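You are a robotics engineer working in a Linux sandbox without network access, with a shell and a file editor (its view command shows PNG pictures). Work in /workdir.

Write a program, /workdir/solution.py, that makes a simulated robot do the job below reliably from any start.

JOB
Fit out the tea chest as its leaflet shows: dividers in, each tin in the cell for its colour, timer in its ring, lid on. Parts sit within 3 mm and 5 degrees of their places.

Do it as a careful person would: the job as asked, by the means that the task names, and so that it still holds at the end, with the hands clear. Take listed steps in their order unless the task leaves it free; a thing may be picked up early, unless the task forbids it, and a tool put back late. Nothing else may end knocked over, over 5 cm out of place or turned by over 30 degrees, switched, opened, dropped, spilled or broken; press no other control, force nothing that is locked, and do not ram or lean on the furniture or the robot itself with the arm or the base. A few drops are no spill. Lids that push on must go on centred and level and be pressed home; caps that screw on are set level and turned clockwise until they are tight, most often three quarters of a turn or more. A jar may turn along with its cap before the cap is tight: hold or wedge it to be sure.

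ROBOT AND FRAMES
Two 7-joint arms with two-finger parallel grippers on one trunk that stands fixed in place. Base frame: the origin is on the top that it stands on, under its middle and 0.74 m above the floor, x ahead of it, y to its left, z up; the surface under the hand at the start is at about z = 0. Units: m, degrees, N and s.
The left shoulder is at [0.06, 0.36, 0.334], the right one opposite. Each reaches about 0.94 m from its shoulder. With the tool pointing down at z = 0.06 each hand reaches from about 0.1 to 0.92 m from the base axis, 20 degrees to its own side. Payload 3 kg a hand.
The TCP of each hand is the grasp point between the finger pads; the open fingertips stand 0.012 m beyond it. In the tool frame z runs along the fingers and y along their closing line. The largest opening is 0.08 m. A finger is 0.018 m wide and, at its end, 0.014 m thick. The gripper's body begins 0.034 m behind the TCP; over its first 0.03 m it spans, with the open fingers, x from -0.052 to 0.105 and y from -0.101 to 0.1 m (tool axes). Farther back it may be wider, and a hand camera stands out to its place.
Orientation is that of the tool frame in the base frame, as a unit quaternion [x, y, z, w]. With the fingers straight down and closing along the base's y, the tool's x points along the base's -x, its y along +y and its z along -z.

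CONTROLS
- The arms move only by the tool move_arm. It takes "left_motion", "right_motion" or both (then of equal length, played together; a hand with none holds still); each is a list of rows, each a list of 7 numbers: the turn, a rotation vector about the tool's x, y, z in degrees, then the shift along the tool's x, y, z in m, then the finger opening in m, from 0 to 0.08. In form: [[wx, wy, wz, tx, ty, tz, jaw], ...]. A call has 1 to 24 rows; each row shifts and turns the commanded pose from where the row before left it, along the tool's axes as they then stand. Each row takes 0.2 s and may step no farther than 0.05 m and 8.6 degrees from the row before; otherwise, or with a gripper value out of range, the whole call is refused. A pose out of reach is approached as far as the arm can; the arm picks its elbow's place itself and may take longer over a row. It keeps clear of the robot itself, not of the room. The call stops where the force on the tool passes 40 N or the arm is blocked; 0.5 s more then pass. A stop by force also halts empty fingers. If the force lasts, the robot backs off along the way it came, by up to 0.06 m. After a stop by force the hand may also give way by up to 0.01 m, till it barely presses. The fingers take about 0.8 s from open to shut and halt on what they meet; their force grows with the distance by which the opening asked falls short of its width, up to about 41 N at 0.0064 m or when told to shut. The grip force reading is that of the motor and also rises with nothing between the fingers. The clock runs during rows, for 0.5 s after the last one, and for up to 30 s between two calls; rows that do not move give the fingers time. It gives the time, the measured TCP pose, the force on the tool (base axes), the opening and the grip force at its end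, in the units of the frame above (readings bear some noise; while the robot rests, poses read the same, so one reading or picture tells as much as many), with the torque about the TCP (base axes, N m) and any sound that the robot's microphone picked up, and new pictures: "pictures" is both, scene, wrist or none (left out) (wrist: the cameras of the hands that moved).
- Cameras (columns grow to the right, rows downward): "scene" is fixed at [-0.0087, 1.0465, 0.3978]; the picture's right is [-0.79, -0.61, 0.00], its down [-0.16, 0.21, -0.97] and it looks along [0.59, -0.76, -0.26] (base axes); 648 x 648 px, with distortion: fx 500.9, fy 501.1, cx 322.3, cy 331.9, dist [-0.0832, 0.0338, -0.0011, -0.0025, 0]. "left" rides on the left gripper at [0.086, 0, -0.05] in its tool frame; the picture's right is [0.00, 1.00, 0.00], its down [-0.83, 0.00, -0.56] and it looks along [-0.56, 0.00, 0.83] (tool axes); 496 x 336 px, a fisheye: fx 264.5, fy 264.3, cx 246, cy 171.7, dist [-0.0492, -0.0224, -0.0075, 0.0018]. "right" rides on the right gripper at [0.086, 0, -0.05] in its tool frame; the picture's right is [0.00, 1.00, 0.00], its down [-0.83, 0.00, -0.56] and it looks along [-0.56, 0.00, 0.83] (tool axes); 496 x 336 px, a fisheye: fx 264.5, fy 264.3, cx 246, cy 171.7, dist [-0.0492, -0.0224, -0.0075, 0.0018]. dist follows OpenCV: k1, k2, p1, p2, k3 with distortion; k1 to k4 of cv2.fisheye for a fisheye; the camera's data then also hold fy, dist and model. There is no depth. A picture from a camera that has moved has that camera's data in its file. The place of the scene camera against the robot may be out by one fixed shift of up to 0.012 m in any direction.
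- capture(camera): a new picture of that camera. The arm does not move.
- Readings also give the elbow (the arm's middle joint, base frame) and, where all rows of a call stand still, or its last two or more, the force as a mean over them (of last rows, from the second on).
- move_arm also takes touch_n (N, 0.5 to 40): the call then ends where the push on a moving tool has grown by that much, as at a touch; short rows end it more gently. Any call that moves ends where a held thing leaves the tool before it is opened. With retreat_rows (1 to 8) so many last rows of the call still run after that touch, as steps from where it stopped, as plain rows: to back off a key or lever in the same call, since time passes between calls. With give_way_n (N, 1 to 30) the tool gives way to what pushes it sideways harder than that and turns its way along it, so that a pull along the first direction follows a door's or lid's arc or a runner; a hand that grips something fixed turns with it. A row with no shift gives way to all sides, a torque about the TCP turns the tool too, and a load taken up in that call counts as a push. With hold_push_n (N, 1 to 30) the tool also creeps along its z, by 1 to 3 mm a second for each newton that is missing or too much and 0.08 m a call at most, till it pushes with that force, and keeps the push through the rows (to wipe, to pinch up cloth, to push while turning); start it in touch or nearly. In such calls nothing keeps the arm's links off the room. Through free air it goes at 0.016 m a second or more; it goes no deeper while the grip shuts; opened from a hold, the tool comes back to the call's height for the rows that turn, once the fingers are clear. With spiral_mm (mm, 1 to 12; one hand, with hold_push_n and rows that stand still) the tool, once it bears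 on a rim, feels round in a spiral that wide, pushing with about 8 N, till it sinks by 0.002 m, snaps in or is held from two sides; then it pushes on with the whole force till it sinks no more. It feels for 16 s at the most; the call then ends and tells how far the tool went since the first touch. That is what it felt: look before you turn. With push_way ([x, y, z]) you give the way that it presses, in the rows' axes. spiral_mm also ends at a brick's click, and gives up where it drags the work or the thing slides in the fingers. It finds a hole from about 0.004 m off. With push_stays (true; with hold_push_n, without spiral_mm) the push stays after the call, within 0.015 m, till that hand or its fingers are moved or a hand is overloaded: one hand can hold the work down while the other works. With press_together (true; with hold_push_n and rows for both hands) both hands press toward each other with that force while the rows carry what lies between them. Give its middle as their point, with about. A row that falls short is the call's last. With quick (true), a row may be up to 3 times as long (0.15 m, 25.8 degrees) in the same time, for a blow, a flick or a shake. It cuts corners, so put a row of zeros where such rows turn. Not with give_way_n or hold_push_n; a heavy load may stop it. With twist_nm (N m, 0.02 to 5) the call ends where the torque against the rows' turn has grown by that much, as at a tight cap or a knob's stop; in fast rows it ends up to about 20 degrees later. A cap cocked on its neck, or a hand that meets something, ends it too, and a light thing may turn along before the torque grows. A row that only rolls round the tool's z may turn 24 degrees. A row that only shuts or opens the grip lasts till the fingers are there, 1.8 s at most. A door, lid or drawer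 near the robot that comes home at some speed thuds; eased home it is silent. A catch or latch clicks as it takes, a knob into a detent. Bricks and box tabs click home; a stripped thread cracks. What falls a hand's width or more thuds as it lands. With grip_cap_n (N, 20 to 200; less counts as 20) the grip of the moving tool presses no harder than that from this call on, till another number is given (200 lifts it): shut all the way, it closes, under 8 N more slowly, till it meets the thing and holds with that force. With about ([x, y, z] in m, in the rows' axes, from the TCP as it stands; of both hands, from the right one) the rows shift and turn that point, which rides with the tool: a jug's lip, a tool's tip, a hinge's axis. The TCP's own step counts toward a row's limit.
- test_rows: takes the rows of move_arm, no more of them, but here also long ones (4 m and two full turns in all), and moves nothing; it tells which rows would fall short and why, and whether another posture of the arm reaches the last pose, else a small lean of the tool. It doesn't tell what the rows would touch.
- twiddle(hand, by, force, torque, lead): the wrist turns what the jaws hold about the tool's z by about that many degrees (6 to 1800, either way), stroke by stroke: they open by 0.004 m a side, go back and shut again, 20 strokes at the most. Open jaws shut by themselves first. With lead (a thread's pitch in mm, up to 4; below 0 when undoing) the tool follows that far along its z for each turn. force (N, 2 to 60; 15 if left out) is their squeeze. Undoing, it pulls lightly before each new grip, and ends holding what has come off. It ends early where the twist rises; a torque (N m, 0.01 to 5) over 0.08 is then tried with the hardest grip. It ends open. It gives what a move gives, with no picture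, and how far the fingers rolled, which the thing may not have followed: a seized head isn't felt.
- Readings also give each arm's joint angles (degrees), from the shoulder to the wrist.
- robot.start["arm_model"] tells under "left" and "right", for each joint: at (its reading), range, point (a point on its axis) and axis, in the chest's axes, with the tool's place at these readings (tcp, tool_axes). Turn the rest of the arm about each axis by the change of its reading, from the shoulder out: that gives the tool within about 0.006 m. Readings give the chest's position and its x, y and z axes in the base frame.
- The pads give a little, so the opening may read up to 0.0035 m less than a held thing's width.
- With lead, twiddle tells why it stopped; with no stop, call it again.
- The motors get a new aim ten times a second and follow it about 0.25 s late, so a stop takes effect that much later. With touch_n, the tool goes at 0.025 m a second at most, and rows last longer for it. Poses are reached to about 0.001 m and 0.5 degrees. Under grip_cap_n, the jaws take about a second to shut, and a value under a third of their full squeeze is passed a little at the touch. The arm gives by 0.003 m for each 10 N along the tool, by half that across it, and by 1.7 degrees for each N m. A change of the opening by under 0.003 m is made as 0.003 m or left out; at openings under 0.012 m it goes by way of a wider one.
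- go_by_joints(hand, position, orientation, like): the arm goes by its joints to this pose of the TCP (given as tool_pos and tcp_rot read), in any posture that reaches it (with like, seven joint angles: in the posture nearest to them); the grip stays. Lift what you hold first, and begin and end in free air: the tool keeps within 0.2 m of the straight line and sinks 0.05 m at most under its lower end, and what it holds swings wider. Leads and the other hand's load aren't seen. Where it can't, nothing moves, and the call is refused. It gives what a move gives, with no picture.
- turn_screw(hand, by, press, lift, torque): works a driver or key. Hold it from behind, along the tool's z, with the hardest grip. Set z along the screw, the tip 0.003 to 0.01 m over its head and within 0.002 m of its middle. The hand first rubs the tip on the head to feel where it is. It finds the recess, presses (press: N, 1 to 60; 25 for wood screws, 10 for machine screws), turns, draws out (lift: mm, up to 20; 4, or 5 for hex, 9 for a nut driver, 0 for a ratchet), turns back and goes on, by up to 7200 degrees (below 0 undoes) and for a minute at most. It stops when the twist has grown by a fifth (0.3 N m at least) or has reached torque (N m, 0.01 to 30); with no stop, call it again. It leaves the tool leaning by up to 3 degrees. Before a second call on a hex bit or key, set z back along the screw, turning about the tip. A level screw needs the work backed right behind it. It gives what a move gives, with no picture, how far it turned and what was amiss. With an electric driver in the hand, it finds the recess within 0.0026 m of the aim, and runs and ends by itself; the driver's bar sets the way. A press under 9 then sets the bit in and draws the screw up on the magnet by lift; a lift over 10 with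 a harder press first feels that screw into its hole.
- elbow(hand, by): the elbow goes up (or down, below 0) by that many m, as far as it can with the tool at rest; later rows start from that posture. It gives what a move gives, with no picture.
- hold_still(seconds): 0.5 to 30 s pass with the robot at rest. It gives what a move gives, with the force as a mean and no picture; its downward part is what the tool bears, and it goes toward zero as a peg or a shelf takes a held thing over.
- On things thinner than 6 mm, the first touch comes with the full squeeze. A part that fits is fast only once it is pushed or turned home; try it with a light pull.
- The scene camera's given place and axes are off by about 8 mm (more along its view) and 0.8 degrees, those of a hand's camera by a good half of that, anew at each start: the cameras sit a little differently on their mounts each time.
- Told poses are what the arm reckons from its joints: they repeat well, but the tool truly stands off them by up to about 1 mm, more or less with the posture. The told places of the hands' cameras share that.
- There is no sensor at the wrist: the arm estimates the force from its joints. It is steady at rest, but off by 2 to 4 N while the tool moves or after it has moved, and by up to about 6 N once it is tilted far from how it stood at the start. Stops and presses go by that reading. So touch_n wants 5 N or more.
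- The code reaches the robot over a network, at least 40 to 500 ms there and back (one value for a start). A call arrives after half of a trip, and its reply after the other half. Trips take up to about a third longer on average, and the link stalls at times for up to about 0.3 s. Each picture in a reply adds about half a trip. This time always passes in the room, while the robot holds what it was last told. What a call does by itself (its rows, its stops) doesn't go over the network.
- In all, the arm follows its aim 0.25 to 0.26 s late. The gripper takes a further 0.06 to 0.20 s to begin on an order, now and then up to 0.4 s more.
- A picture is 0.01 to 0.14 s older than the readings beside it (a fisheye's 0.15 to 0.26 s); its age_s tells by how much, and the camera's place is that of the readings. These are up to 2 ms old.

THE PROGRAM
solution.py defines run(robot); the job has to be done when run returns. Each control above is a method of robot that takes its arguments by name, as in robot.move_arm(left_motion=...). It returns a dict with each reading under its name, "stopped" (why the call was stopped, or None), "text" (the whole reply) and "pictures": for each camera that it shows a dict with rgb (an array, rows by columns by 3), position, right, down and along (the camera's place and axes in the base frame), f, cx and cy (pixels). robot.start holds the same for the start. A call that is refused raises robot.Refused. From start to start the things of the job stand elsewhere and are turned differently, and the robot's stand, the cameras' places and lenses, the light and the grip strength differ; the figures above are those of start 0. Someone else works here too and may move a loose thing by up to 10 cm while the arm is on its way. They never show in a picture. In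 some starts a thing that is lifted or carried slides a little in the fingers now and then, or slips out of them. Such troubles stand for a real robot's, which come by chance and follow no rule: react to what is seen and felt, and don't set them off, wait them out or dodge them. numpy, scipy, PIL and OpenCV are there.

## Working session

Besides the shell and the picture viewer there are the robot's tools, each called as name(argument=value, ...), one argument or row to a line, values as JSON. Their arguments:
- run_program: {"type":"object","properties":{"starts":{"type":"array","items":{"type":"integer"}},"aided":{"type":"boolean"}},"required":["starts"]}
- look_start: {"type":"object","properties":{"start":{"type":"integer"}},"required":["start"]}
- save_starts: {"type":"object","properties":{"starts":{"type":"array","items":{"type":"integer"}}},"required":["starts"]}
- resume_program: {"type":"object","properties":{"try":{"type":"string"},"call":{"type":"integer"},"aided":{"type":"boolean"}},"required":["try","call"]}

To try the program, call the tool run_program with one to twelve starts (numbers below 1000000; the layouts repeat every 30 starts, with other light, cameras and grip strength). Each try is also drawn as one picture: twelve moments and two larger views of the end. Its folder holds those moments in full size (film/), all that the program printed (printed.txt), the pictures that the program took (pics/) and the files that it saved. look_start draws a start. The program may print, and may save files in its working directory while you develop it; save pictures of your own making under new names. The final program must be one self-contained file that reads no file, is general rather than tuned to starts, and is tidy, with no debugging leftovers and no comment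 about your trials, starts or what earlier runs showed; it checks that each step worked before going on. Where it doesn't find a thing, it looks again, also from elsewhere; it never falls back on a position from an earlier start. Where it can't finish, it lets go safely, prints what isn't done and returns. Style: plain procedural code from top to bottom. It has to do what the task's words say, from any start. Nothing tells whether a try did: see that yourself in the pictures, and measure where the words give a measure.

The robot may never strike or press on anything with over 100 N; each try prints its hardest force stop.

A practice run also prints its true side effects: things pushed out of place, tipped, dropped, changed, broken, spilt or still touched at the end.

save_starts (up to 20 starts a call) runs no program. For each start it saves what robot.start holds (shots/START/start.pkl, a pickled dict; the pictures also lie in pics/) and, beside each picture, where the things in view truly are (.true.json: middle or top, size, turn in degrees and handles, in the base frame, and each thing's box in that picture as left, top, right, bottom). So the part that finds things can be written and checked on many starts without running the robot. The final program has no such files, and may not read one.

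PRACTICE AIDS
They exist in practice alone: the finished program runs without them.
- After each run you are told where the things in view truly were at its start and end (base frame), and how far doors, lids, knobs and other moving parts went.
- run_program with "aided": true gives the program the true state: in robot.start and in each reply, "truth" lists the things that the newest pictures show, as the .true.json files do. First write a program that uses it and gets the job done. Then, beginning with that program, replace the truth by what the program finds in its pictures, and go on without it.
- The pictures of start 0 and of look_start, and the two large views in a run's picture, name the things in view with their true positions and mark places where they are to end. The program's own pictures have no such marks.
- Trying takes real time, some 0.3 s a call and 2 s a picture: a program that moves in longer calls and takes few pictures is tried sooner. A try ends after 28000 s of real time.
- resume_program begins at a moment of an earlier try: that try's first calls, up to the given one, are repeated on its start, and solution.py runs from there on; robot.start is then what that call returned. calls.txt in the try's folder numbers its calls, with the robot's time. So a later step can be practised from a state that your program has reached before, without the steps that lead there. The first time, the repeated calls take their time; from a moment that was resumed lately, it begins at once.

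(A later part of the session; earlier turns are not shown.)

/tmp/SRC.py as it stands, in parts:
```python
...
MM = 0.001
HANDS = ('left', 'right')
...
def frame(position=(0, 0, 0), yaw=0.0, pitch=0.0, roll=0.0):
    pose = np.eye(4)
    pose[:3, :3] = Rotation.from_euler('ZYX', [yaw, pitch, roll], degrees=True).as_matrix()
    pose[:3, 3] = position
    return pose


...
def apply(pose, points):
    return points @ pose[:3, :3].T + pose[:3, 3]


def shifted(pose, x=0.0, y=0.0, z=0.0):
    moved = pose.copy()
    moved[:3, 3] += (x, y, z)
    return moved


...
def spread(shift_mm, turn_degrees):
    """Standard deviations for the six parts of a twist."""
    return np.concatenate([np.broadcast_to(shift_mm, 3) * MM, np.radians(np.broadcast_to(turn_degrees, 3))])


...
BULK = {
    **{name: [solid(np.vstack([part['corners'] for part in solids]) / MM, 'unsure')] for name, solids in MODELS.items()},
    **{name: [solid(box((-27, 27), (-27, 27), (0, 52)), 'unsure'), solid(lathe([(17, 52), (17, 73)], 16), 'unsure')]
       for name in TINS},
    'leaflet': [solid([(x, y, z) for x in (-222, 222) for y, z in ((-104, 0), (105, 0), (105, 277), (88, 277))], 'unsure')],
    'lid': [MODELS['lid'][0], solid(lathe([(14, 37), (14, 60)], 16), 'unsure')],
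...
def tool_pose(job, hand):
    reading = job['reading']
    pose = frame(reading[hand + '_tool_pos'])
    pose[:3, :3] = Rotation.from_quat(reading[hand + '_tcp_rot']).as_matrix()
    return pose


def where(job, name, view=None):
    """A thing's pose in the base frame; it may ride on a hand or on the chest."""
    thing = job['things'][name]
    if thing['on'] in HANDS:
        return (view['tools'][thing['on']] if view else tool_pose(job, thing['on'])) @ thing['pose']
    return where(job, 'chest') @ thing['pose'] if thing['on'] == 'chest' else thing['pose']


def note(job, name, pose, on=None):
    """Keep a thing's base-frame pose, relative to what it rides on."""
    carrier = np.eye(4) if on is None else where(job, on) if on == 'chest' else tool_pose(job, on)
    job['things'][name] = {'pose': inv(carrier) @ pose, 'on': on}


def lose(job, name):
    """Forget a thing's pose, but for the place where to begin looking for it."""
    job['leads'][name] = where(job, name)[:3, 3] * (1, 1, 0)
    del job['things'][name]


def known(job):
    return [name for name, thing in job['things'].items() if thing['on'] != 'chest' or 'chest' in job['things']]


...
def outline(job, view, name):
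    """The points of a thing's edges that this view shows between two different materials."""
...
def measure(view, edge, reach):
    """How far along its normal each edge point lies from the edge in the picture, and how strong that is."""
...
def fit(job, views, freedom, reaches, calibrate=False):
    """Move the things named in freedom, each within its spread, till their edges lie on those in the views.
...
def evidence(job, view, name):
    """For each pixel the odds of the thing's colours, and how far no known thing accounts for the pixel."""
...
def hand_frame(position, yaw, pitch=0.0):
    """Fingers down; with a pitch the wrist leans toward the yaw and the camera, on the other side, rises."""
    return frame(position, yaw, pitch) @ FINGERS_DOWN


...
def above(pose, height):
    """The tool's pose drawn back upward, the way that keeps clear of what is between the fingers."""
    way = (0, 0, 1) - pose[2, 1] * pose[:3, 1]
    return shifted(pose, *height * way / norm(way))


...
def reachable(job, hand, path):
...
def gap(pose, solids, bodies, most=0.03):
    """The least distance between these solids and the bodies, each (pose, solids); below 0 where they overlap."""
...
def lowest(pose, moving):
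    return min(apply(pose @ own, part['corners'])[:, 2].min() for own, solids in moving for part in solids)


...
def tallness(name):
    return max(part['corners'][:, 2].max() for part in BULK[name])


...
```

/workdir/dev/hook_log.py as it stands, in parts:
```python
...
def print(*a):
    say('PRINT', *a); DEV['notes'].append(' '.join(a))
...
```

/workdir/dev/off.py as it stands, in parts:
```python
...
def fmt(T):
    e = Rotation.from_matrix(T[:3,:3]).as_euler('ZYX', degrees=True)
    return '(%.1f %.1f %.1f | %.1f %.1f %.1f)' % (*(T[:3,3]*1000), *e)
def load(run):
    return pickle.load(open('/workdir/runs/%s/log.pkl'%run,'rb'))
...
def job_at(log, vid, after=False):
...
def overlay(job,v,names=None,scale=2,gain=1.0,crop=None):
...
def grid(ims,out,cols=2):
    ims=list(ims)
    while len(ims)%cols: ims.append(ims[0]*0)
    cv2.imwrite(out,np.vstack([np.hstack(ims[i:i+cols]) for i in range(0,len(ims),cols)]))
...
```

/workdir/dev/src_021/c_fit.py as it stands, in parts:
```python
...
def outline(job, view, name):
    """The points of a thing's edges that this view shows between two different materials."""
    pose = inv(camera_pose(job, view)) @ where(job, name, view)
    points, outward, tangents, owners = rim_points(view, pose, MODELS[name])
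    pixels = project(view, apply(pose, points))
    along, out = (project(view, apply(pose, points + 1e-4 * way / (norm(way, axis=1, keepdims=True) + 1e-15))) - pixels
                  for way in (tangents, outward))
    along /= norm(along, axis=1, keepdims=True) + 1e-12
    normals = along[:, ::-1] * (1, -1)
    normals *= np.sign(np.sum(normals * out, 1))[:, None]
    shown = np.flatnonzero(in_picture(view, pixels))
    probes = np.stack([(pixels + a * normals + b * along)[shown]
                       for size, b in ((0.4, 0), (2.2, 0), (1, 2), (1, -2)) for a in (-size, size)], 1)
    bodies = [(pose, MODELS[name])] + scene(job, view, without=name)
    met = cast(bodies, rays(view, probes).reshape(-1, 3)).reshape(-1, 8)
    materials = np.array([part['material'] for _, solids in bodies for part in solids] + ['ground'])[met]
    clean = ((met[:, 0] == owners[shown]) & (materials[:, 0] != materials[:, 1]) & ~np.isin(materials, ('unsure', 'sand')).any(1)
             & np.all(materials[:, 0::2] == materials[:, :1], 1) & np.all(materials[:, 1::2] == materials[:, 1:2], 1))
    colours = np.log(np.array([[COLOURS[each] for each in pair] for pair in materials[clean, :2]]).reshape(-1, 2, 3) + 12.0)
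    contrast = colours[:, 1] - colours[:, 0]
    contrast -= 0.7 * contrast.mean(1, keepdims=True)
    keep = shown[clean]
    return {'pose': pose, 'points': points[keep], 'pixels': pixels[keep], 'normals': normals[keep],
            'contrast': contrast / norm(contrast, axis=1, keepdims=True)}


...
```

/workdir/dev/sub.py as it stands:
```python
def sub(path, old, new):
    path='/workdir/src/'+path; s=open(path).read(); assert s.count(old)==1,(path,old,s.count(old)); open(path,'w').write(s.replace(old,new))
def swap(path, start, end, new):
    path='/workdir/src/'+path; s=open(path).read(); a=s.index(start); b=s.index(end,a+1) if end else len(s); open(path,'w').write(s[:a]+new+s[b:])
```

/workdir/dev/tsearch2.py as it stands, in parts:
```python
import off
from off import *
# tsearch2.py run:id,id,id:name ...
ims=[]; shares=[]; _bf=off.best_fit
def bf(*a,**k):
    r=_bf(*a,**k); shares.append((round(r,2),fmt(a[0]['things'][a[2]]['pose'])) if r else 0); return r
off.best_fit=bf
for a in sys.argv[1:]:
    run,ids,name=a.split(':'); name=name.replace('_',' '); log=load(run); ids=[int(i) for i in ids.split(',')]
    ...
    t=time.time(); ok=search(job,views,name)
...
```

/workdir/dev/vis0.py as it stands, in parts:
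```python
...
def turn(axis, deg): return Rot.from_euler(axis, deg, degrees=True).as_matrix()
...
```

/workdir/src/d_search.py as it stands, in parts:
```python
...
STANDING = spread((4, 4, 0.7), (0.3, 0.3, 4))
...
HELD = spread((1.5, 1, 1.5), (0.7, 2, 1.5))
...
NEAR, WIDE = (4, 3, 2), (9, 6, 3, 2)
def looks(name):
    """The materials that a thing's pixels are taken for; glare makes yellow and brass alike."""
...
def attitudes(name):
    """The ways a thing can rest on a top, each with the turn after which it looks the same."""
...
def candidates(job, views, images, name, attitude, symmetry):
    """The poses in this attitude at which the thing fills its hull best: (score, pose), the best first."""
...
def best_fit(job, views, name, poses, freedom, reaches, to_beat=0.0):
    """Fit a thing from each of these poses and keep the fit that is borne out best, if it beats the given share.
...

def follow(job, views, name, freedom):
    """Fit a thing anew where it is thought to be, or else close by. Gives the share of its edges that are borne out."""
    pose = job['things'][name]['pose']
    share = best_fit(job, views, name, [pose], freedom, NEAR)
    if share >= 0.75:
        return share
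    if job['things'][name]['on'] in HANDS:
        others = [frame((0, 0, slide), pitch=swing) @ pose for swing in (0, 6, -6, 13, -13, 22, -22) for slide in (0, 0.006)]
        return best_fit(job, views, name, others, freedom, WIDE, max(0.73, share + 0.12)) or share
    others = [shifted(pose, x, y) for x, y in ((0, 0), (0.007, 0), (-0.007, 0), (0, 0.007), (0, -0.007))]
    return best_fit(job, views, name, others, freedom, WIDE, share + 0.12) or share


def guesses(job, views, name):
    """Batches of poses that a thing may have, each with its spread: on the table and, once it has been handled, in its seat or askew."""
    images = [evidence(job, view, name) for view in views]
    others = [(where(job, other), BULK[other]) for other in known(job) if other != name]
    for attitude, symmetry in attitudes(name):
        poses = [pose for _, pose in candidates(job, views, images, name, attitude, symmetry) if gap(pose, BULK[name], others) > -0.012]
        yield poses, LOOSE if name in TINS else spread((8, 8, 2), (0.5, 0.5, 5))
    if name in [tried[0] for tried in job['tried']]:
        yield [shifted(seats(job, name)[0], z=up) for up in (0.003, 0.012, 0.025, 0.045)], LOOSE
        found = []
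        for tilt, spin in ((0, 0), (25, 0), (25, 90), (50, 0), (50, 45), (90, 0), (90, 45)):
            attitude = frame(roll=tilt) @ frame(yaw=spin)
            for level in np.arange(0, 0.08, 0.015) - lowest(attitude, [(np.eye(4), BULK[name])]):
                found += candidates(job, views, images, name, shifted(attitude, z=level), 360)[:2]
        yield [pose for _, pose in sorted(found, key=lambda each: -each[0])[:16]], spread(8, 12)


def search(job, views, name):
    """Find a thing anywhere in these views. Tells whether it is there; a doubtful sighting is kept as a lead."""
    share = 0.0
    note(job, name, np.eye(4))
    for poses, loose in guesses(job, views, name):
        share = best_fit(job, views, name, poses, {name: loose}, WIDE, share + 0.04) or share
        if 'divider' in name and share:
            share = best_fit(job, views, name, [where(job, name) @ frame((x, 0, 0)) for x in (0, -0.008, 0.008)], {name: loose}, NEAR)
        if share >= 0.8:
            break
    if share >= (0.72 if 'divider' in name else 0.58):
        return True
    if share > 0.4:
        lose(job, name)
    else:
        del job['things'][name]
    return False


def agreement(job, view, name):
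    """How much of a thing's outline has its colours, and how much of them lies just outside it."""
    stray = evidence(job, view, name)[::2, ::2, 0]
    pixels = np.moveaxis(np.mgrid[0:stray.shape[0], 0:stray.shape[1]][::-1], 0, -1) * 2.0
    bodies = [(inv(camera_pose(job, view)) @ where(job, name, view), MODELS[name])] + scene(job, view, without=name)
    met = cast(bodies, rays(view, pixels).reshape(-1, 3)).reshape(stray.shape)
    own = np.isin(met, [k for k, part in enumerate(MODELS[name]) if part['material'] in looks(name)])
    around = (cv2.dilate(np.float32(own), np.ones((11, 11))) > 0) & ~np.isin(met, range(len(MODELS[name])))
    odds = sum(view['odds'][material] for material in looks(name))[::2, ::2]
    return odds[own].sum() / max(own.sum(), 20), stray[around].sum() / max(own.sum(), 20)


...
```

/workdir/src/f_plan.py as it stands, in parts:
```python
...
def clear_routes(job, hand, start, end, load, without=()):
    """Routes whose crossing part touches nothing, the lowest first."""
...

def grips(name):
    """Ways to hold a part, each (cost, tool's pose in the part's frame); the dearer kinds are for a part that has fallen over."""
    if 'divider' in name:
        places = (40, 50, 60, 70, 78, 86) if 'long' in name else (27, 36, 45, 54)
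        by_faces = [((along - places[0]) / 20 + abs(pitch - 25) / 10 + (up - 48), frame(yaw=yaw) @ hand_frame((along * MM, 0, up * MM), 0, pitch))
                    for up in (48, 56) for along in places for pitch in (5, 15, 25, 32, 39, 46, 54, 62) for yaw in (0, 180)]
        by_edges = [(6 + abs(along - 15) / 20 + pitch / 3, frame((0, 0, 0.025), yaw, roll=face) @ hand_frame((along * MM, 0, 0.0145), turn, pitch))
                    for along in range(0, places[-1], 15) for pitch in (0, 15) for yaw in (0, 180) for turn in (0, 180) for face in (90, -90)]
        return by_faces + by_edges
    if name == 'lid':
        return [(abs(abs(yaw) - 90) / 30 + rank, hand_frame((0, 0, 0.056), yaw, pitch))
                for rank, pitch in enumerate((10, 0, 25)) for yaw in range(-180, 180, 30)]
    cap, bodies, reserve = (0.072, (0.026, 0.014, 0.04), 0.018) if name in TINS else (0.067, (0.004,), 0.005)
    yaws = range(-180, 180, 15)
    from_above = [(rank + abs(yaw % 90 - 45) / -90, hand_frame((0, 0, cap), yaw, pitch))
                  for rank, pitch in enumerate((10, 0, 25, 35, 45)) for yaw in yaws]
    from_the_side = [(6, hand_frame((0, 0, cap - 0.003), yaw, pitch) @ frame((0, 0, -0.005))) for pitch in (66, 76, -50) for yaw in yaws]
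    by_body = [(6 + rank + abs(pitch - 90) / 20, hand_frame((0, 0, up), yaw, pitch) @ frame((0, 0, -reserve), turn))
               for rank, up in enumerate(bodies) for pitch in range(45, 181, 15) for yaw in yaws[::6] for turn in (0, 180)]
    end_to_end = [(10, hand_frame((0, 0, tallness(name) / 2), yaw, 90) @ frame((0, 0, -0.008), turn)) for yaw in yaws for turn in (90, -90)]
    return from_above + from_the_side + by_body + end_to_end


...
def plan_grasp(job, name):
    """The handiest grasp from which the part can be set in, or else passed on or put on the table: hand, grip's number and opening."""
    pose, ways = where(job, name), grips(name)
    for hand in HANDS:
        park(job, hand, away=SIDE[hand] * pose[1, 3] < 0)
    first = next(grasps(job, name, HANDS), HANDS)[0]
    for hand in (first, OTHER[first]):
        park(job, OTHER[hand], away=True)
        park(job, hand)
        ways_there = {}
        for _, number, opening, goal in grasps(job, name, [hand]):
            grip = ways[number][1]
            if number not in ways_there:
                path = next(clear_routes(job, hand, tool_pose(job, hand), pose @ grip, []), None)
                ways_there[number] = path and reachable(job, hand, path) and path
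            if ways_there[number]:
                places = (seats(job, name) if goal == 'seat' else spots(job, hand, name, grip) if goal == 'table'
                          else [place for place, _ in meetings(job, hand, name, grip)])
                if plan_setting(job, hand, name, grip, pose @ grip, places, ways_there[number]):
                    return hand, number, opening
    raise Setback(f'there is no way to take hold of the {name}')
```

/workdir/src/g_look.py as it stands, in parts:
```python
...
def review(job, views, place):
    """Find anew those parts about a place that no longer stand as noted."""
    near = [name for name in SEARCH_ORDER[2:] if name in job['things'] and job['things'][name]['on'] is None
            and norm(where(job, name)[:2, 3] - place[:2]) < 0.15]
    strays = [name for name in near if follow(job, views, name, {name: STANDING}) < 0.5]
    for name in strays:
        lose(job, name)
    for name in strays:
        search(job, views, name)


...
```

View /workdir/v/o.png

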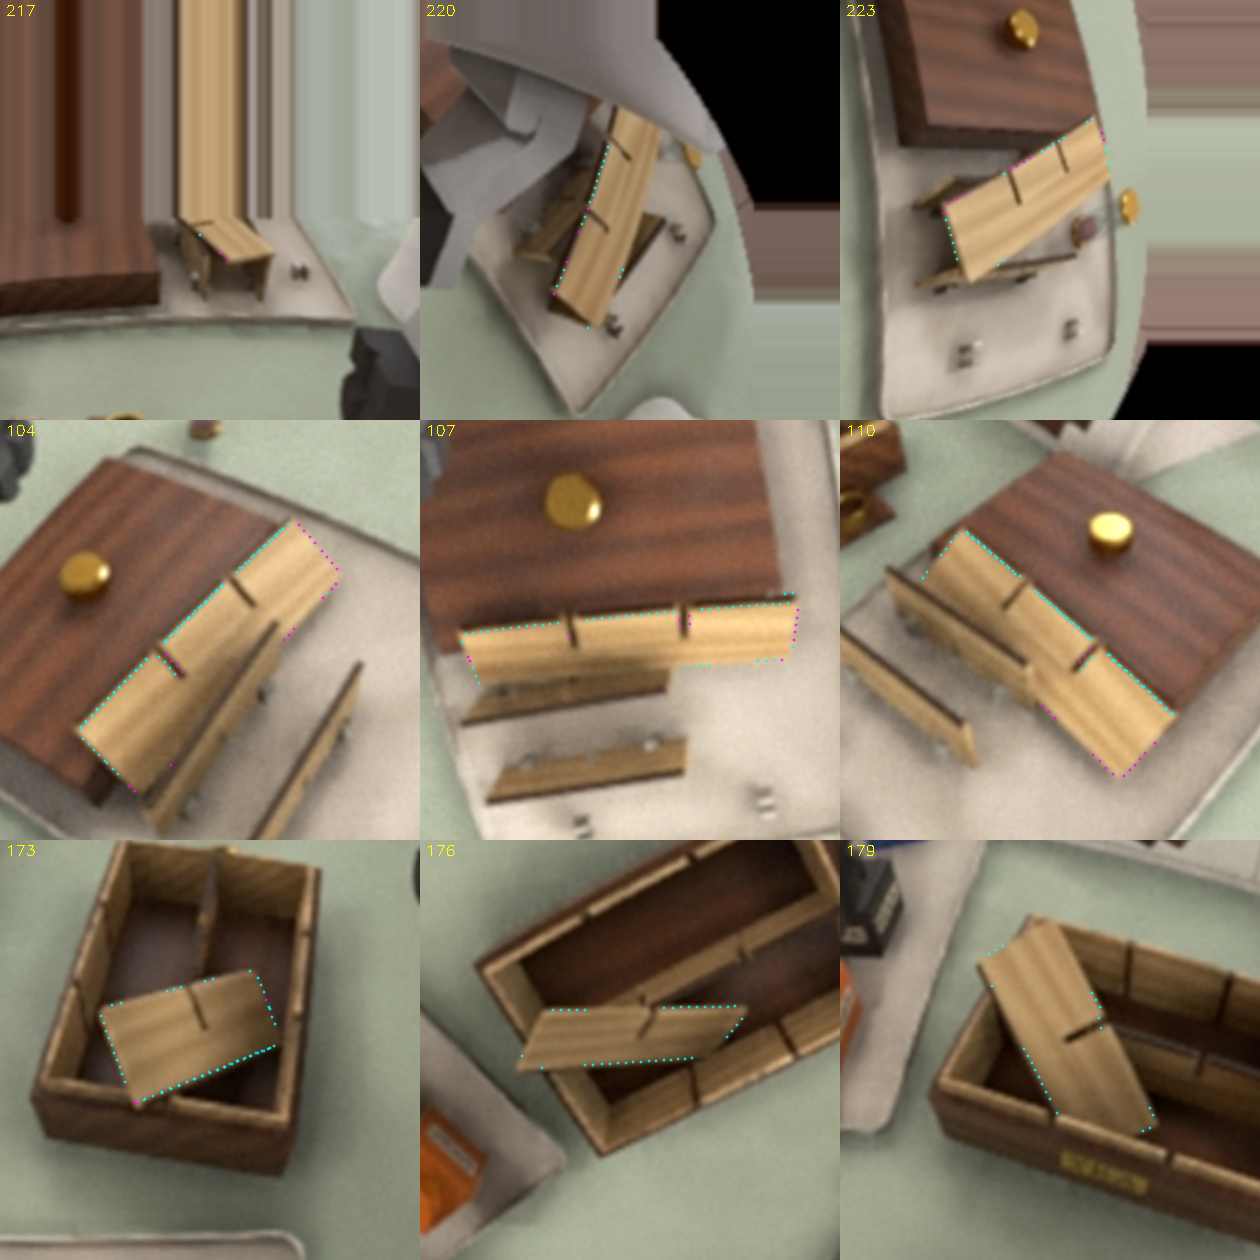

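```bash
cd /workdir/dev && python - <<'P'
from sub import *
swap('f_plan.py', "def grips(name):", "    if name == 'lid':", '''def grips(name):
    """Ways to hold a part, each (cost, tool's pose in the part's frame); the dearer kinds are for a part that has fallen over."""
    if 'divider' in name:
        places = (40, 50, 60, 70, 78, 86) if 'long' in name else (27, 36, 45, 54)
        by_top = [((along - places[0]) / 20 + abs(pitch - 25) / 10 + (up - 48), hand_frame((along * MM, 0, up * MM), 0, pitch))
                  for up in (48, 56) for along in places for pitch in (5, 15, 25, 32, 39, 46, 54, 62)]
        by_corner = [(10, hand_frame((places[-1] * MM, 0, up), 0, pitch) @ frame(yaw=turn))
                     for up, pitch in ((0.044, 45), (0.04, 75), (0.025, 90), (0.01, 105), (0.006, 135), (0.002, 165)) for turn in (0, 180)]
        by_edges = [(6 + abs(along - 15) / 20 + pitch / 5, frame((0, 0, 0.025), roll=face) @ hand_frame((along * MM, 0, 0.0145), turn, pitch))
                    for along in range(0, places[-1], 15) for pitch in (0, 15, 30, 45) for turn in (0, 180) for face in (90, -90)]
        return [(cost, frame(yaw=yaw) @ grip) for cost, grip in by_top + by_corner + by_edges for yaw in (0, 180)]
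''')
sub('f_plan.py', """                path = next(clear_routes(job, hand, tool_pose(job, hand), pose @ grip, []), None)
                ways_there[number] = path and reachable(job, hand, path) and path
""", """                path = next(clear_routes(job, hand, tool_pose(job, hand), above(pose @ grip, 0.06), []), None)
                ways_there[number] = path and reachable(job, hand, [*path, pose @ grip]) and [*path, pose @ grip]
""")
swap('d_search.py', "def follow(job, views, name, freedom):", "def guesses(", '''def slide(job, views, name, freedom, share):
    """A divider's long edges fit as well when it is shifted along them, so its ends are sought farther off too."""
    if 'divider' not in name or not share:
        return share
    others = [job['things'][name]['pose'] @ frame((x, 0, 0)) for x in (-0.01, -0.005, 0.005, 0.01)]
    return best_fit(job, views, name, others, freedom, NEAR, share + 0.04) or share


def follow(job, views, name, freedom):
    """Fit a thing anew where it is thought to be, or else close by. Gives the share of its edges that are borne out."""
    pose = job['things'][name]['pose']
    share = best_fit(job, views, name, [pose], freedom, NEAR)
    if share < 0.75 and job['things'][name]['on'] in HANDS:
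        others = [frame((0, 0, slid), pitch=swing) @ pose for swing in (0, 6, -6, 13, -13, 22, -22) for slid in (0, 0.006)]
        share = best_fit(job, views, name, others, freedom, WIDE, max(0.73, share + 0.12)) or share
    elif share < 0.75:
        others = [shifted(pose, x, y) for x, y in ((0, 0), (0.007, 0), (-0.007, 0), (0, 0.007), (0, -0.007))]
        share = best_fit(job, views, name, others, freedom, WIDE, share + 0.12) or share
    return slide(job, views, name, freedom, share) if len(views) > 1 else share


''')
sub('d_search.py', """        share = best_fit(job, views, name, poses, {name: loose}, WIDE, share + 0.04) or share
        if 'divider' in name and share:
            share = best_fit(job, views, name, [where(job, name) @ frame((x, 0, 0)) for x in (0, -0.008, 0.008)], {name: loose}, NEAR)
""", """        poses = [pose for pose in poses if gap(pose, BULK[name], others) > -0.012]
        share = slide(job, views, name, {name: loose}, best_fit(job, views, name, poses, {name: loose}, WIDE, share + 0.04)) or share
""")
sub('d_search.py', """    others = [(where(job, other), BULK[other]) for other in known(job) if other != name]
    for attitude, symmetry in attitudes(name):
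        poses = [pose for _, pose in candidates(job, views, images, name, attitude, symmetry) if gap(pose, BULK[name], others) > -0.012]
""", """    for attitude, symmetry in attitudes(name):
        poses = [pose for _, pose in candidates(job, views, images, name, attitude, symmetry)]
""")
sub('d_search.py', """    share = 0.0
    note(job, name, np.eye(4))
""", """    share, others = 0.0, [(where(job, other), BULK[other]) for other in known(job) if other != name]
    note(job, name, np.eye(4))
""")
sub('g_look.py', """    strays = [name for name in near if follow(job, views, name, {name: STANDING}) < 0.5]
    for name in strays:
        lose(job, name)
    for name in strays:
        search(job, views, name)
""", """    noted = {name: dict(job['things'][name]) for name in near}
    strays = [name for name in near if follow(job, views, name, {name: STANDING}) < 0.5]
    for name in strays:
        lose(job, name)
    for name in strays:
        if not search(job, views, name):
            job['things'][name] = noted[name]
""")
sub('g_look.py', '"""Find anew those parts about a place that no longer stand as noted."""', '"""Find anew those parts about a place that no longer stand as noted; one that is hidden keeps its note till its own turn."""')
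P
python - <<'P'
import sys; sys.path.insert(0,'/workdir/dev')
import off
from off import *
log=load('022_start57')
for own,w in ((116,120),(143,147)):
    job,v=job_at(log,own); v2=job_at(log,w)[1]
    follow(job,[v,v2],'chest',{'chest':STANDING}); b=job['things']['long divider']['pose']
    print(follow(job,[v,v2],'long divider',{'long divider':HELD,'chest':STANDING}), fmt(inv(b)@job['things']['long divider']['pose']))
P
python tplan.py 022_start54:184:first_short_divider 022_start58:121:long_divider
```

```text
0.9041095890410958 (-5.5 -0.1 0.9 | -0.2 0.1 0.3)
0.9070796460176991 (-7.6 -0.1 -1.8 | -0.0 1.7 0.0)
022_start54:184:first_short_divider (293.9 47.8 64.3 | -128.6 29.6 123.9) left 141 cost 10.0 0.022 [-70. -20. -50.] 3 tests 2s
   meet [-220.   45.    0.] [140. -45.   0.] (-27.0 0.0 48.0 | -0.0 -15.0 180.0)
   meet [40. 45. -0.] [ 40. -45.  -0.] (-27.0 0.0 48.0 | -0.0 -15.0 180.0)
   meet [-220.   45.    0.] [140. -45.   0.] (-36.0 0.0 48.0 | -0.0 -15.0 180.0)
   meet [40. 45. -0.] [ 40. -45.  -0.] (-36.0 0.0 48.0 | -0.0 -15.0 180.0)
022_start58:121:long_divider there is no way to take hold of the long divider 4 13s
```

```bash
cd /workdir/dev && timeout 550 python tsearch2.py 022_start56:93,96,102:long_divider 022_start56:106,111,117:long_divider 022_start58:94,97,100:long_divider | sed 's/np.float64//g'
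```

```text
022_start56:93,96,102:long_divider False [((0.45), '(357.5 -374.4 8.1 | 125.2 -0.1 0.0)'), 0, 0, ((0.53), '(334.1 29.6 6.0 | -91.6 3.8 -2.3)'), ((0.66), '(333.4 19.9 1.8 | -91.1 2.1 -2.2)'), 0] 61s [[0.314, -0.355, 0.056]]
022_start56:106,111,117:long_divider False [((0.54), '(335.4 -343.3 8.6 | 125.4 -0.0 0.0)'), 0, 0, 0, 0] 63s [[0.314, -0.355, 0.056]]
022_start58:94,97,100:long_divider True [((0.65), '(245.7 18.3 3.7 | 91.1 -0.0 -0.1)'), ((0.76), '(245.7 19.8 4.1 | 90.9 -0.2 0.0)'), 0, 0, 0] 67s [[0.342, -0.316, 0.035]]
```

```bash
cd /workdir/dev && cat > tcand.py <<'P'
import off
from off import *
for a in sys.argv[1:]:
    run,ids,name=a.split(':'); name=name.replace('_',' '); log=load(run); ids=[int(i) for i in ids.split(',')]
    job,_=job_at(log,ids[0]); views=[job_at(log,i)[1] for i in ids]; job['things'].pop(name,None)
    images=[evidence(job,v,name) for v in views]; print(a); t=time.time()
    for att,sym in attitudes(name): print('  table',[('%.2f'%s,fmt(p)) for s,p in candidates(job,views,images,name,att,sym)[:2]])
    found=[]
    for tilt, spin in ((0, 0), (25, 0), (25, 90), (50, 0), (50, 45), (90, 0), (90, 45)):
        attitude = frame(roll=tilt) @ frame(yaw=spin)
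        for level in np.arange(0, 0.08, 0.015) - lowest(attitude, [(np.eye(4), BULK[name])]):
            found += candidates(job, views, images, name, shifted(attitude, z=level), 360)[:2]
    for s,p in sorted(found,key=lambda e:-e[0])[:4]: print('  %.2f'%s,fmt(p))
    print('  %.0fs'%(time.time()-t))
    ims=[np.uint8(np.dstack([im[...,0]*255,im[...,0]*255,im[...,1]*90])[::-1,::-1]*0.8+v['rgb'][::-1,::-1,::-1].clip(0,255)*0.2) for im,v in zip(images,views)]
    IMS=globals().get('IMS',[])+ims
grid(IMS,'/workdir/v/o.png',3)
P
python tcand.py 022_start56:93,96,102:long_divider 022_start56:106,111,117:long_divider 022_start58:94,97,100:long_divider
```

```text
022_start56:93,96,102:long_divider
  table [('0.24', '(309.0 -375.0 2.0 | 125.1 0.0 0.0)'), ('0.18', '(270.0 -312.0 2.0 | 122.0 0.0 0.0)')]
  table [('0.30', '(311.7 -380.0 4.0 | 132.8 0.0 90.0)'), ('0.29', '(345.3 -346.0 4.0 | -47.2 0.0 90.0)')]
  0.56 (294.0 -366.0 64.2 | 126.4 0.0 90.0)
  0.56 (330.0 -339.0 64.2 | -55.0 0.0 90.0)
  0.52 (297.0 -369.0 49.2 | 126.4 0.0 90.0)
  0.52 (333.0 -342.0 49.2 | -55.0 0.0 90.0)
  65s
022_start56:106,111,117:long_divider
  table [('0.23', '(306.0 -372.0 2.0 | 125.1 0.0 0.0)'), ('0.17', '(324.0 -357.0 2.0 | 109.8 0.0 0.0)')]
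  table [('0.41', '(307.0 -378.0 4.0 | 126.9 0.0 90.0)'), ('0.40', '(344.0 -348.0 4.0 | -53.1 0.0 90.0)')]
  0.65 (333.0 -342.0 49.2 | -55.0 0.0 90.0)
  0.65 (333.0 -342.0 64.2 | -55.0 0.0 90.0)
  0.65 (294.0 -366.0 64.2 | 126.4 0.0 90.0)
  0.65 (297.0 -369.0 49.2 | 126.4 0.0 90.0)
  66s
022_start58:94,97,100:long_divider
  table [('0.22', '(327.0 -312.0 2.0 | 97.6 0.0 0.0)'), ('0.18', '(339.0 -318.0 2.0 | 106.8 0.0 0.0)')]
  table [('0.33', '(369.6 -307.5 4.0 | -79.7 0.0 90.0)'), ('0.33', '(323.4 -316.5 4.0 | 100.3 0.0 90.0)')]
  0.54 (360.0 -309.0 49.2 | -85.2 0.0 90.0)
  0.53 (318.0 -315.0 49.2 | 96.2 0.0 90.0)
  0.52 (324.0 -315.0 34.2 | 96.2 0.0 90.0)
  0.52 (369.0 -309.0 34.2 | -82.4 0.0 90.0)
  65s
```

View /workdir/v/o.png

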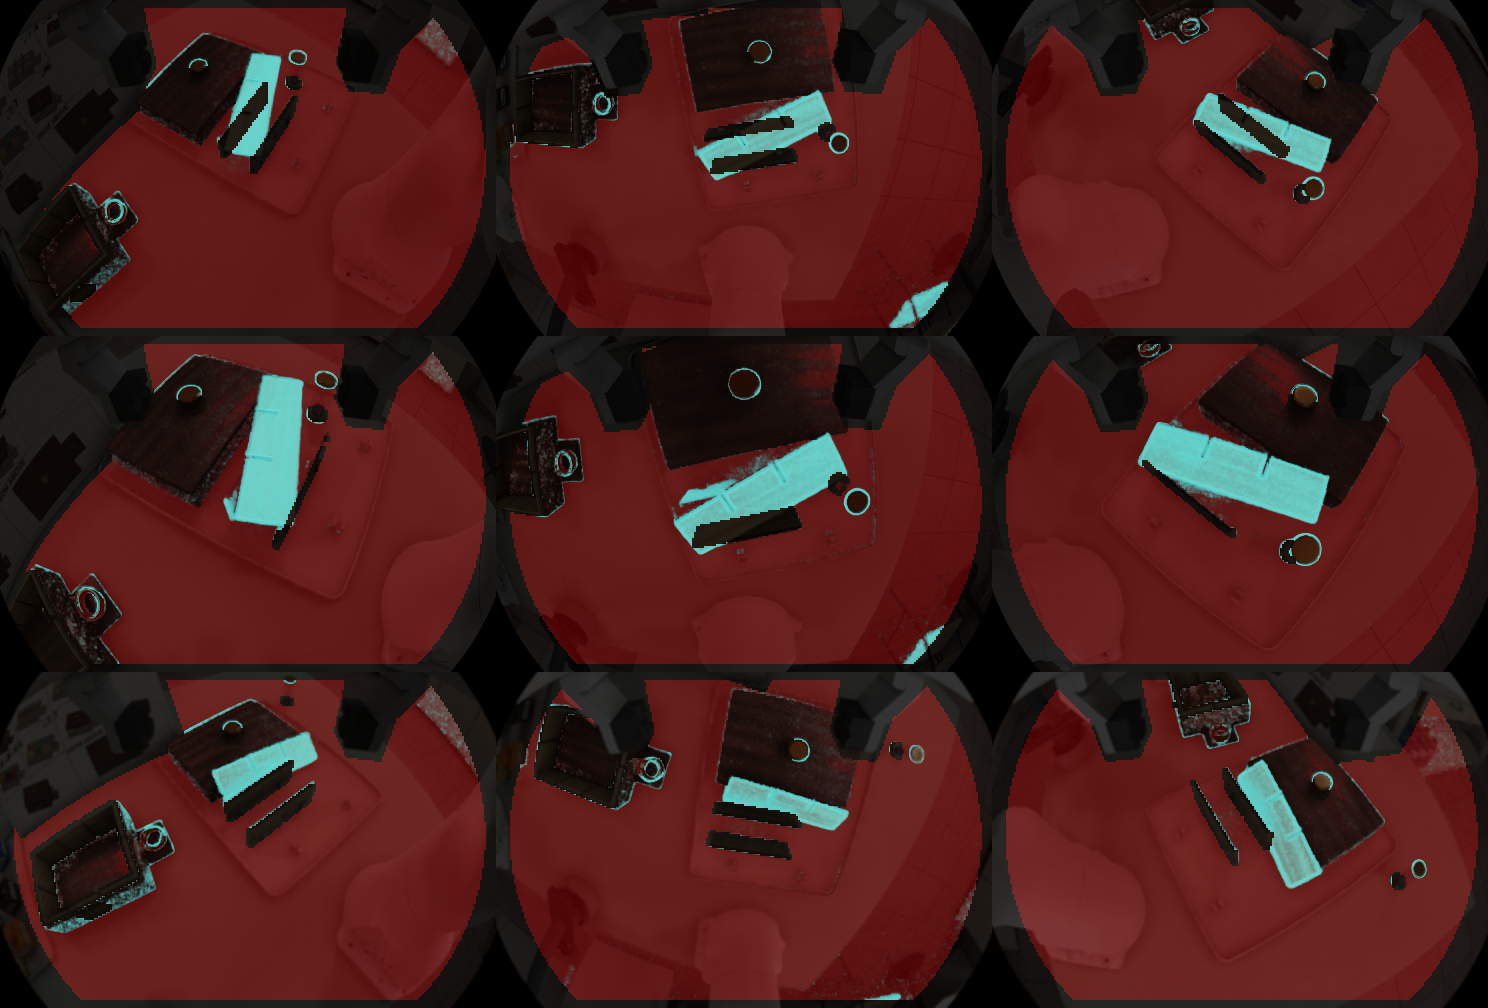

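```bash
cd /workdir/dev && cat > /tmp/t.py <<'P'
import sys; sys.path.insert(0,'/workdir/dev')
from off import *
log=load('022_start56'); ids=[106,111,117]; name='long divider'
job,_=job_at(log,ids[0]); views=[job_at(log,i)[1] for i in ids]
for p in (frame((0.294,-0.366,0.064),126.4,0,90),frame((0.333,-0.342,0.049),-55,0,90),frame((0.333,-0.342,0.064),-55,0,90)):
    note(job,name,p); print(fit(job,views,{name:spread(8,12)},WIDE),fmt(where(job,name)))
print(fit(job,views,{name:spread(8,12)},WIDE),fmt(where(job,name)))
for v in views:
    e=outline(job,v,name); o,s=measure(v,e,2); print(len(o),np.percentile(s,[10,50,90]).round(2),np.percentile(o,[10,30,50,70,90]).round(1))
grid([overlay(job,v,[name],3.5,crop=520) for v in views],'/workdir/v/o.png',3)
P
python /tmp/t.py
```

```text
{'long divider': (np.int64(453), np.float64(0.5540838852097131))} (293.5 -369.0 55.0 | 125.4 -0.1 90.0)
{'long divider': (np.int64(497), np.float64(0.39436619718309857))} (331.5 -342.0 55.3 | -54.6 -0.1 91.8)
{'long divider': (np.int64(497), np.float64(0.39436619718309857))} (331.5 -342.0 55.5 | -54.6 -0.0 92.1)
{'long divider': (np.int64(496), np.float64(0.3951612903225806))} (331.5 -342.0 55.4 | -54.6 -0.0 91.9)
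149 [0.01 0.09 0.78] [-2.8 -1.7 -0.1  0.1  0.6]
155 [0.   0.19 1.05] [-2.  -0.3 -0.1  0.2  2.3]
192 [0.02 0.15 1.16] [-3.1 -0.3 -0.1  0.1  1.8]
```

View /workdir/v/o.png

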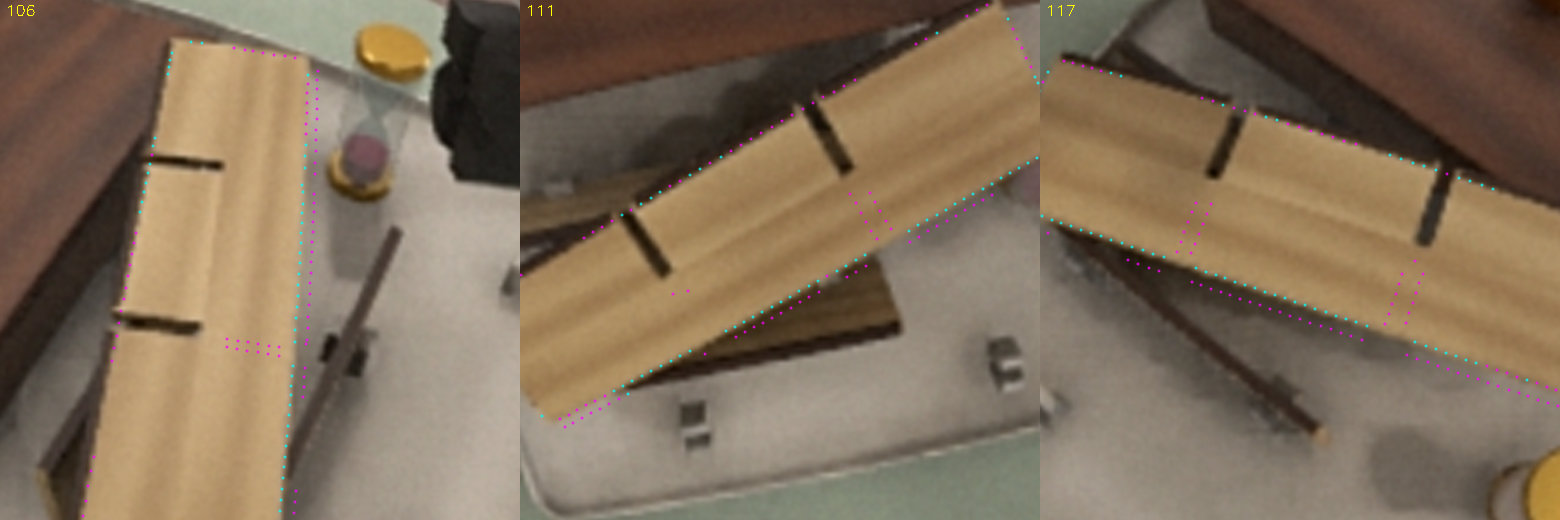

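```bash
cd /workdir/dev && python - <<'P'
from sub import *
sub('c_fit.py', """    contrast = colours[:, 1] - colours[:, 0]
""", """    if 'divider' in name:
        # The more its face is turned up, the more brightly it is lit.
        colours[materials[clean, :2] == 'light'] += 0.5 * abs(where(job, name, view)[2, 1])
    contrast = colours[:, 1] - colours[:, 0]
""")
sub('d_search.py', """    odds = sum(view['odds'][material] for material in looks(name))[::2, ::2]
    return odds[own].sum() / max(own.sum(), 20), stray[around].sum() / max(own.sum(), 20)
""", """    return stray[own].sum() / max(own.sum(), 20), stray[around].sum() / max(own.sum(), 20)
""")
sub('d_search.py', "How much of a thing's outline has its colours, and how much of them lies just outside it.", "How much of a thing's outline has colours that only it accounts for, and how much of them lies just outside it.")
P
cat > /tmp/t.py <<'P'
import sys,re; sys.path.insert(0,'/workdir/dev')
from off import *
name='long divider'
for run,ids,ps in (('022_start56',[106,111,117],[frame((0.294,-0.366,0.064),126.4,0,90)]),('022_start56',[93,96,102],[frame((0.294,-0.366,0.064),126.4,0,90),frame((0.3334,0.0199,0.002),-91)]),('022_start58',[94,97,100],[frame((0.2457,0.0198,0.004),90.9),frame((0.321,-0.317,0.021),95.7,-4.7,56.5)])):
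    log=load(run); job,_=job_at(log,ids[0]); views=[job_at(log,i)[1] for i in ids]
    for p in ps:
        note(job,name,p); r=fit(job,views,{name:spread(8,12)},WIDE)[name]; print(run,r[0],'%.2f'%r[1],fmt(where(job,name)),[round(float(agreement(job,v,name)[0]),2) for v in views])
for run in ('021_start44','021_start47','021_start52','022_start57'):
    log=load(run); out=[]
    for f in log:
        if f[0]=='fit' and len(f[1])==3 and len(f[4])==1 and f[4][0] in f[2] and f[1][0][0]<90:
            ids=[i for i,_ in f[1]]; job,_=job_at(log,ids[0]); job['things'],job['mount']=f[2],f[3]; views=[job_at(log,i)[1] for i in ids]
            out.append('%s %.2f'%(f[4][0][:5],np.mean([agreement(job,v,f[4][0])[0] for v in views])))
    print(run,', '.join(out))
P
python /tmp/t.py; grep -h "agreement.*timer" ../runs/021_*/trace.txt | cut -c1-80
```

```text
022_start56 450 0.66 (293.5 -369.0 54.8 | 125.4 -0.1 90.0) [0.84, 0.68, 0.85]
022_start56 249 0.73 (293.3 -369.0 55.5 | 125.4 -0.2 89.9) [0.55, 0.57, 0.57]
022_start56 51 0.69 (334.2 18.5 -0.8 | -91.1 -0.8 -1.3) [0.01, 0.03, 0.04]
022_start58 103 0.77 (245.4 19.4 4.7 | 91.0 -0.8 0.8) [0.28, 0.0, 0.26]
022_start58 207 0.79 (321.1 -317.2 21.0 | 95.7 -4.7 56.1) [0.81, 0.73, 0.74]
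021_start44 chest 0.88, leafl 0.78, red t 0.85, green 0.88, blue  0.83, yello 0.90, black 0.77, orang 0.78, lid 0.75, long  0.77, first 0.88, secon 0.87, timer 0.52
021_start47 chest 0.88, leafl 0.86, red t 0.79, green 0.93, blue  0.88, yello 0.93, black 0.80, orang 0.86, lid 0.70, long  0.76, first 0.87, secon 0.90, timer 0.58
021_start52 chest 0.87, leafl 0.81, red t 0.82, green 0.90, blue  0.87, yello 0.89, black 0.77, orang 0.84, lid 0.75, long  0.80, first 0.89, secon 0.86, timer 0.69
022_start57 chest 0.88, leafl 0.68, red t 0.86, green 0.88, blue  0.91, yello 0.92, black 0.69, orang 0.79, lid 0.76, long  0.69, first 0.81, secon 0.80, timer 0.73
472  agreement [472] timer fill 0.76 spill 0.04
447  agreement [447] timer fill 0.72 spill 0.05
442  agreement [442] timer fill 0.75 spill 0.04
479  agreement [479] timer fill 0.74 spill 0.04
456  agreement [456] timer fill 0.72 spill 0.03
454  agreement [454] timer fill 0.77 spill 0.06
464  agreement [464] timer fill 0.77 spill 0.03
```

```bash
cd /workdir/dev && cat > tmerit.py <<'P'
import sys,re
import off
from off import *
def truth_of(views,name):
    key={'long divider':'long divider','lid':'chest lid','timer':'timer'}.get(name,'short divider' if 'short' in name else name.split()[0]+' tea')
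    out=[]
    for v in views:
        for t in v['truth']:
            if key in t['name']: out.append([t[k] for k in t if k in('middle','centre','position','pos','center')][0])
    return np.array(out).reshape(-1,3)
def cases(run,initial):
    for l in open('/workdir/runs/%s/trace.txt'%run):
        m=re.match(r'\s*(\d+)\s+search (\[.*?\]) (.*?) \d\.\d\d',l)
        if m and m.group(3) not in('chest','leaflet') and (int(m.group(1))<85)==initial: yield eval(m.group(2)),m.group(3)
if __name__=='__main__':
    initial=sys.argv[1]=='i'
    for a in sys.argv[2:]:
        run,*lim=a.split(':'); log=load(run)
        for ids,name in list(cases(run,initial))[:int(lim[0]) if lim else 99]:
            if initial and 'divider' not in name: continue
            job,_=job_at(log,ids[0]); views=[job_at(log,i)[1] for i in ids]
            f=[f for f in log if f[0]=='fit' and [i for i,_ in f[1]]==ids and f[4]==[name]][-1]; job['things']=copy.deepcopy(f[2]); job['things'].pop(name,None)
            job['tried']=[] if initial else [(name,)]
            others=[(where(job,o),BULK[o]) for o in known(job)]; note(job,name,np.eye(4)); out=[]; T=truth_of(views,name)
            for poses,loose in guesses(job,views,name):
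                poses=[p for p in poses if gap(p,BULK[name],others)>-0.012]
                s=slide(job,views,name,{name:loose},best_fit(job,views,name,poses,{name:loose},WIDE))
                if s:
                    fill,spill=np.mean([agreement(job,v,name) for v in views],0); c=apply(where(job,name),np.array([0,0,tallness(name)/2]))
                    e=norm(T-c,axis=1).min()*1000 if len(T) else 999
                    out.append('%s s%.2f f%.2f p%.2f'%('OK ' if e<6 else 'e%.0f'%e,s,fill,spill))
                else: out.append('-')
            print(run[:3]+run[9:],ids[0],name[:6],' | '.join(out),flush=True)
P
(timeout 570 python tmerit.py i 021_start44 021_start47 021_start52 022_start57 021_start50 > /tmp/a.txt 2>&1; timeout 400 python tmerit.py r 019_start41 019_start42:8 021_start40 021_start50 019_start63 >> /tmp/a.txt 2>&1) & timeout 570 python tmerit.py r 022_start54 022_start58 022_start57 022_start56:4 021_start48:1 > /tmp/b.txt 2>&1; cat /tmp/a.txt /tmp/b.txt
```

```text
02144 70 long d OK  s0.89 f0.77 p0.36 | e119 s0.38 f0.32 p0.12
02144 70 first  OK  s0.93 f0.88 p0.22 | e34 s0.35 f0.39 p0.25
02144 70 second OK  s0.91 f0.87 p0.18 | e30 s0.33 f0.38 p0.15
02147 70 long d OK  s0.84 f0.77 p0.43 | e91 s0.24 f0.27 p0.32
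02147 70 first  OK  s0.92 f0.88 p0.23 | e34 s0.40 f0.39 p0.23
02147 70 second OK  s0.87 f0.90 p0.19 | e34 s0.40 f0.39 p0.23
02152 69 long d OK  s0.75 f0.80 p0.77 | e29 s0.33 f0.35 p0.11
02152 69 first  OK  s0.95 f0.88 p0.23 | e27 s0.37 f0.32 p0.40
02152 69 second OK  s0.85 f0.86 p0.43 | e33 s0.17 f0.26 p0.21
02257 69 long d OK  s0.78 f0.69 p0.37 | e29 s0.28 f0.32 p0.12
02257 69 first  OK  s0.88 f0.82 p0.17 | e27 s0.31 f0.32 p0.35
02257 69 second OK  s0.81 f0.80 p0.46 | e33 s0.14 f0.28 p0.18
02150 73 long d OK  s0.75 f0.82 p0.49 | e121 s0.41 f0.34 p0.07
02150 73 first  OK  s0.83 f0.84 p0.34 | e33 s0.43 f0.26 p0.28
02150 73 second OK  s0.82 f0.86 p0.38 | e33 s0.43 f0.26 p0.28
01941 313 red ti OK  s0.55 f0.75 p0.13 | e18 s0.35 f0.68 p0.16 | OK  s0.81 f0.74 p0.08 | OK  s0.88 f0.74 p0.07
01941 334 red ti e8 s0.63 f0.74 p0.18 | e15 s0.42 f0.68 p0.15 | OK  s0.76 f0.74 p0.07 | OK  s0.83 f0.74 p0.07
01941 394 green  e14 s0.53 f0.66 p0.16 | OK  s0.73 f0.81 p0.09 | e110 s0.44 f0.00 p0.04 | OK  s0.79 f0.80 p0.09
01942 298 black  OK  s0.82 f0.69 p0.09 | e15 s0.49 f0.59 p0.09 | e266 s0.21 f0.00 p0.00 | OK  s0.86 f0.69 p0.09
01942 298 red ti OK  s0.73 f0.86 p0.05 | e15 s0.49 f0.73 p0.06 | e137 s0.48 f0.00 p0.00 | OK  s0.80 f0.86 p0.05
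01942 315 red ti OK  s0.84 f0.87 p0.03 | e14 s0.55 f0.70 p0.03 | e135 s0.67 f0.00 p0.00 | OK  s0.84 f0.86 p0.03
01942 377 green  OK  s0.93 f0.83 p0.03 | e14 s0.58 f0.69 p0.04 | e360 s0.44 f0.00 p0.00 | OK  s0.93 f0.83 p0.03
01942 432 blue t e38 s0.25 f0.72 p0.51 | e47 s0.26 f0.65 p0.60 | e32 s0.19 f0.75 p0.49 | e13 s0.38 f0.73 p0.31
01942 441 blue t e38 s0.26 f0.61 p0.79 | e47 s0.24 f0.66 p1.15 | e11 s0.29 f0.68 p0.36 | e23 s0.32 f0.65 p0.33
02254 94 long d e11 s0.68 f0.33 p1.06 | e27 s0.23 f0.34 p0.07 | e375 s0.57 f0.02 p0.23 | OK  s0.90 f0.62 p0.25
02254 173 first  e300 s0.20 f0.18 p1.30 | - | e30 s0.20 f0.23 p2.36 | OK  s0.97 f0.51 p0.12
02258 94 long d e349 s0.76 f0.18 p0.31 | e38 s0.08 f0.80 p1.91 | e338 s0.49 f0.02 p0.26 | OK  s0.80 f0.76 p0.10
02258 104 long d e80 s0.23 f0.41 p1.19 | e33 s0.37 f0.73 p0.86 | e343 s0.67 f0.02 p0.30 | OK  s0.81 f0.72 p0.10
02257 93 long d OK  s0.74 f0.49 p3.53 | e95 s0.15 f0.22 p0.09 | - | OK  s0.88 f0.69 p0.19
02256 93 first  e16 s0.49 f0.66 p1.82 | e64 s0.25 f0.79 p0.74 | e393 s0.43 f0.01 p0.03 | e33 s0.60 f0.75 p0.35
02256 93 long d e33 s0.52 f0.65 p1.71 | e109 s0.15 f0.57 p0.69 | e376 s0.66 f0.03 p0.56 | OK  s0.64 f0.79 p0.14
02256 106 long d e33 s0.54 f0.65 p1.52 | e56 s0.15 f0.78 p0.43 | - | OK  s0.66 f0.79 p0.10
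```

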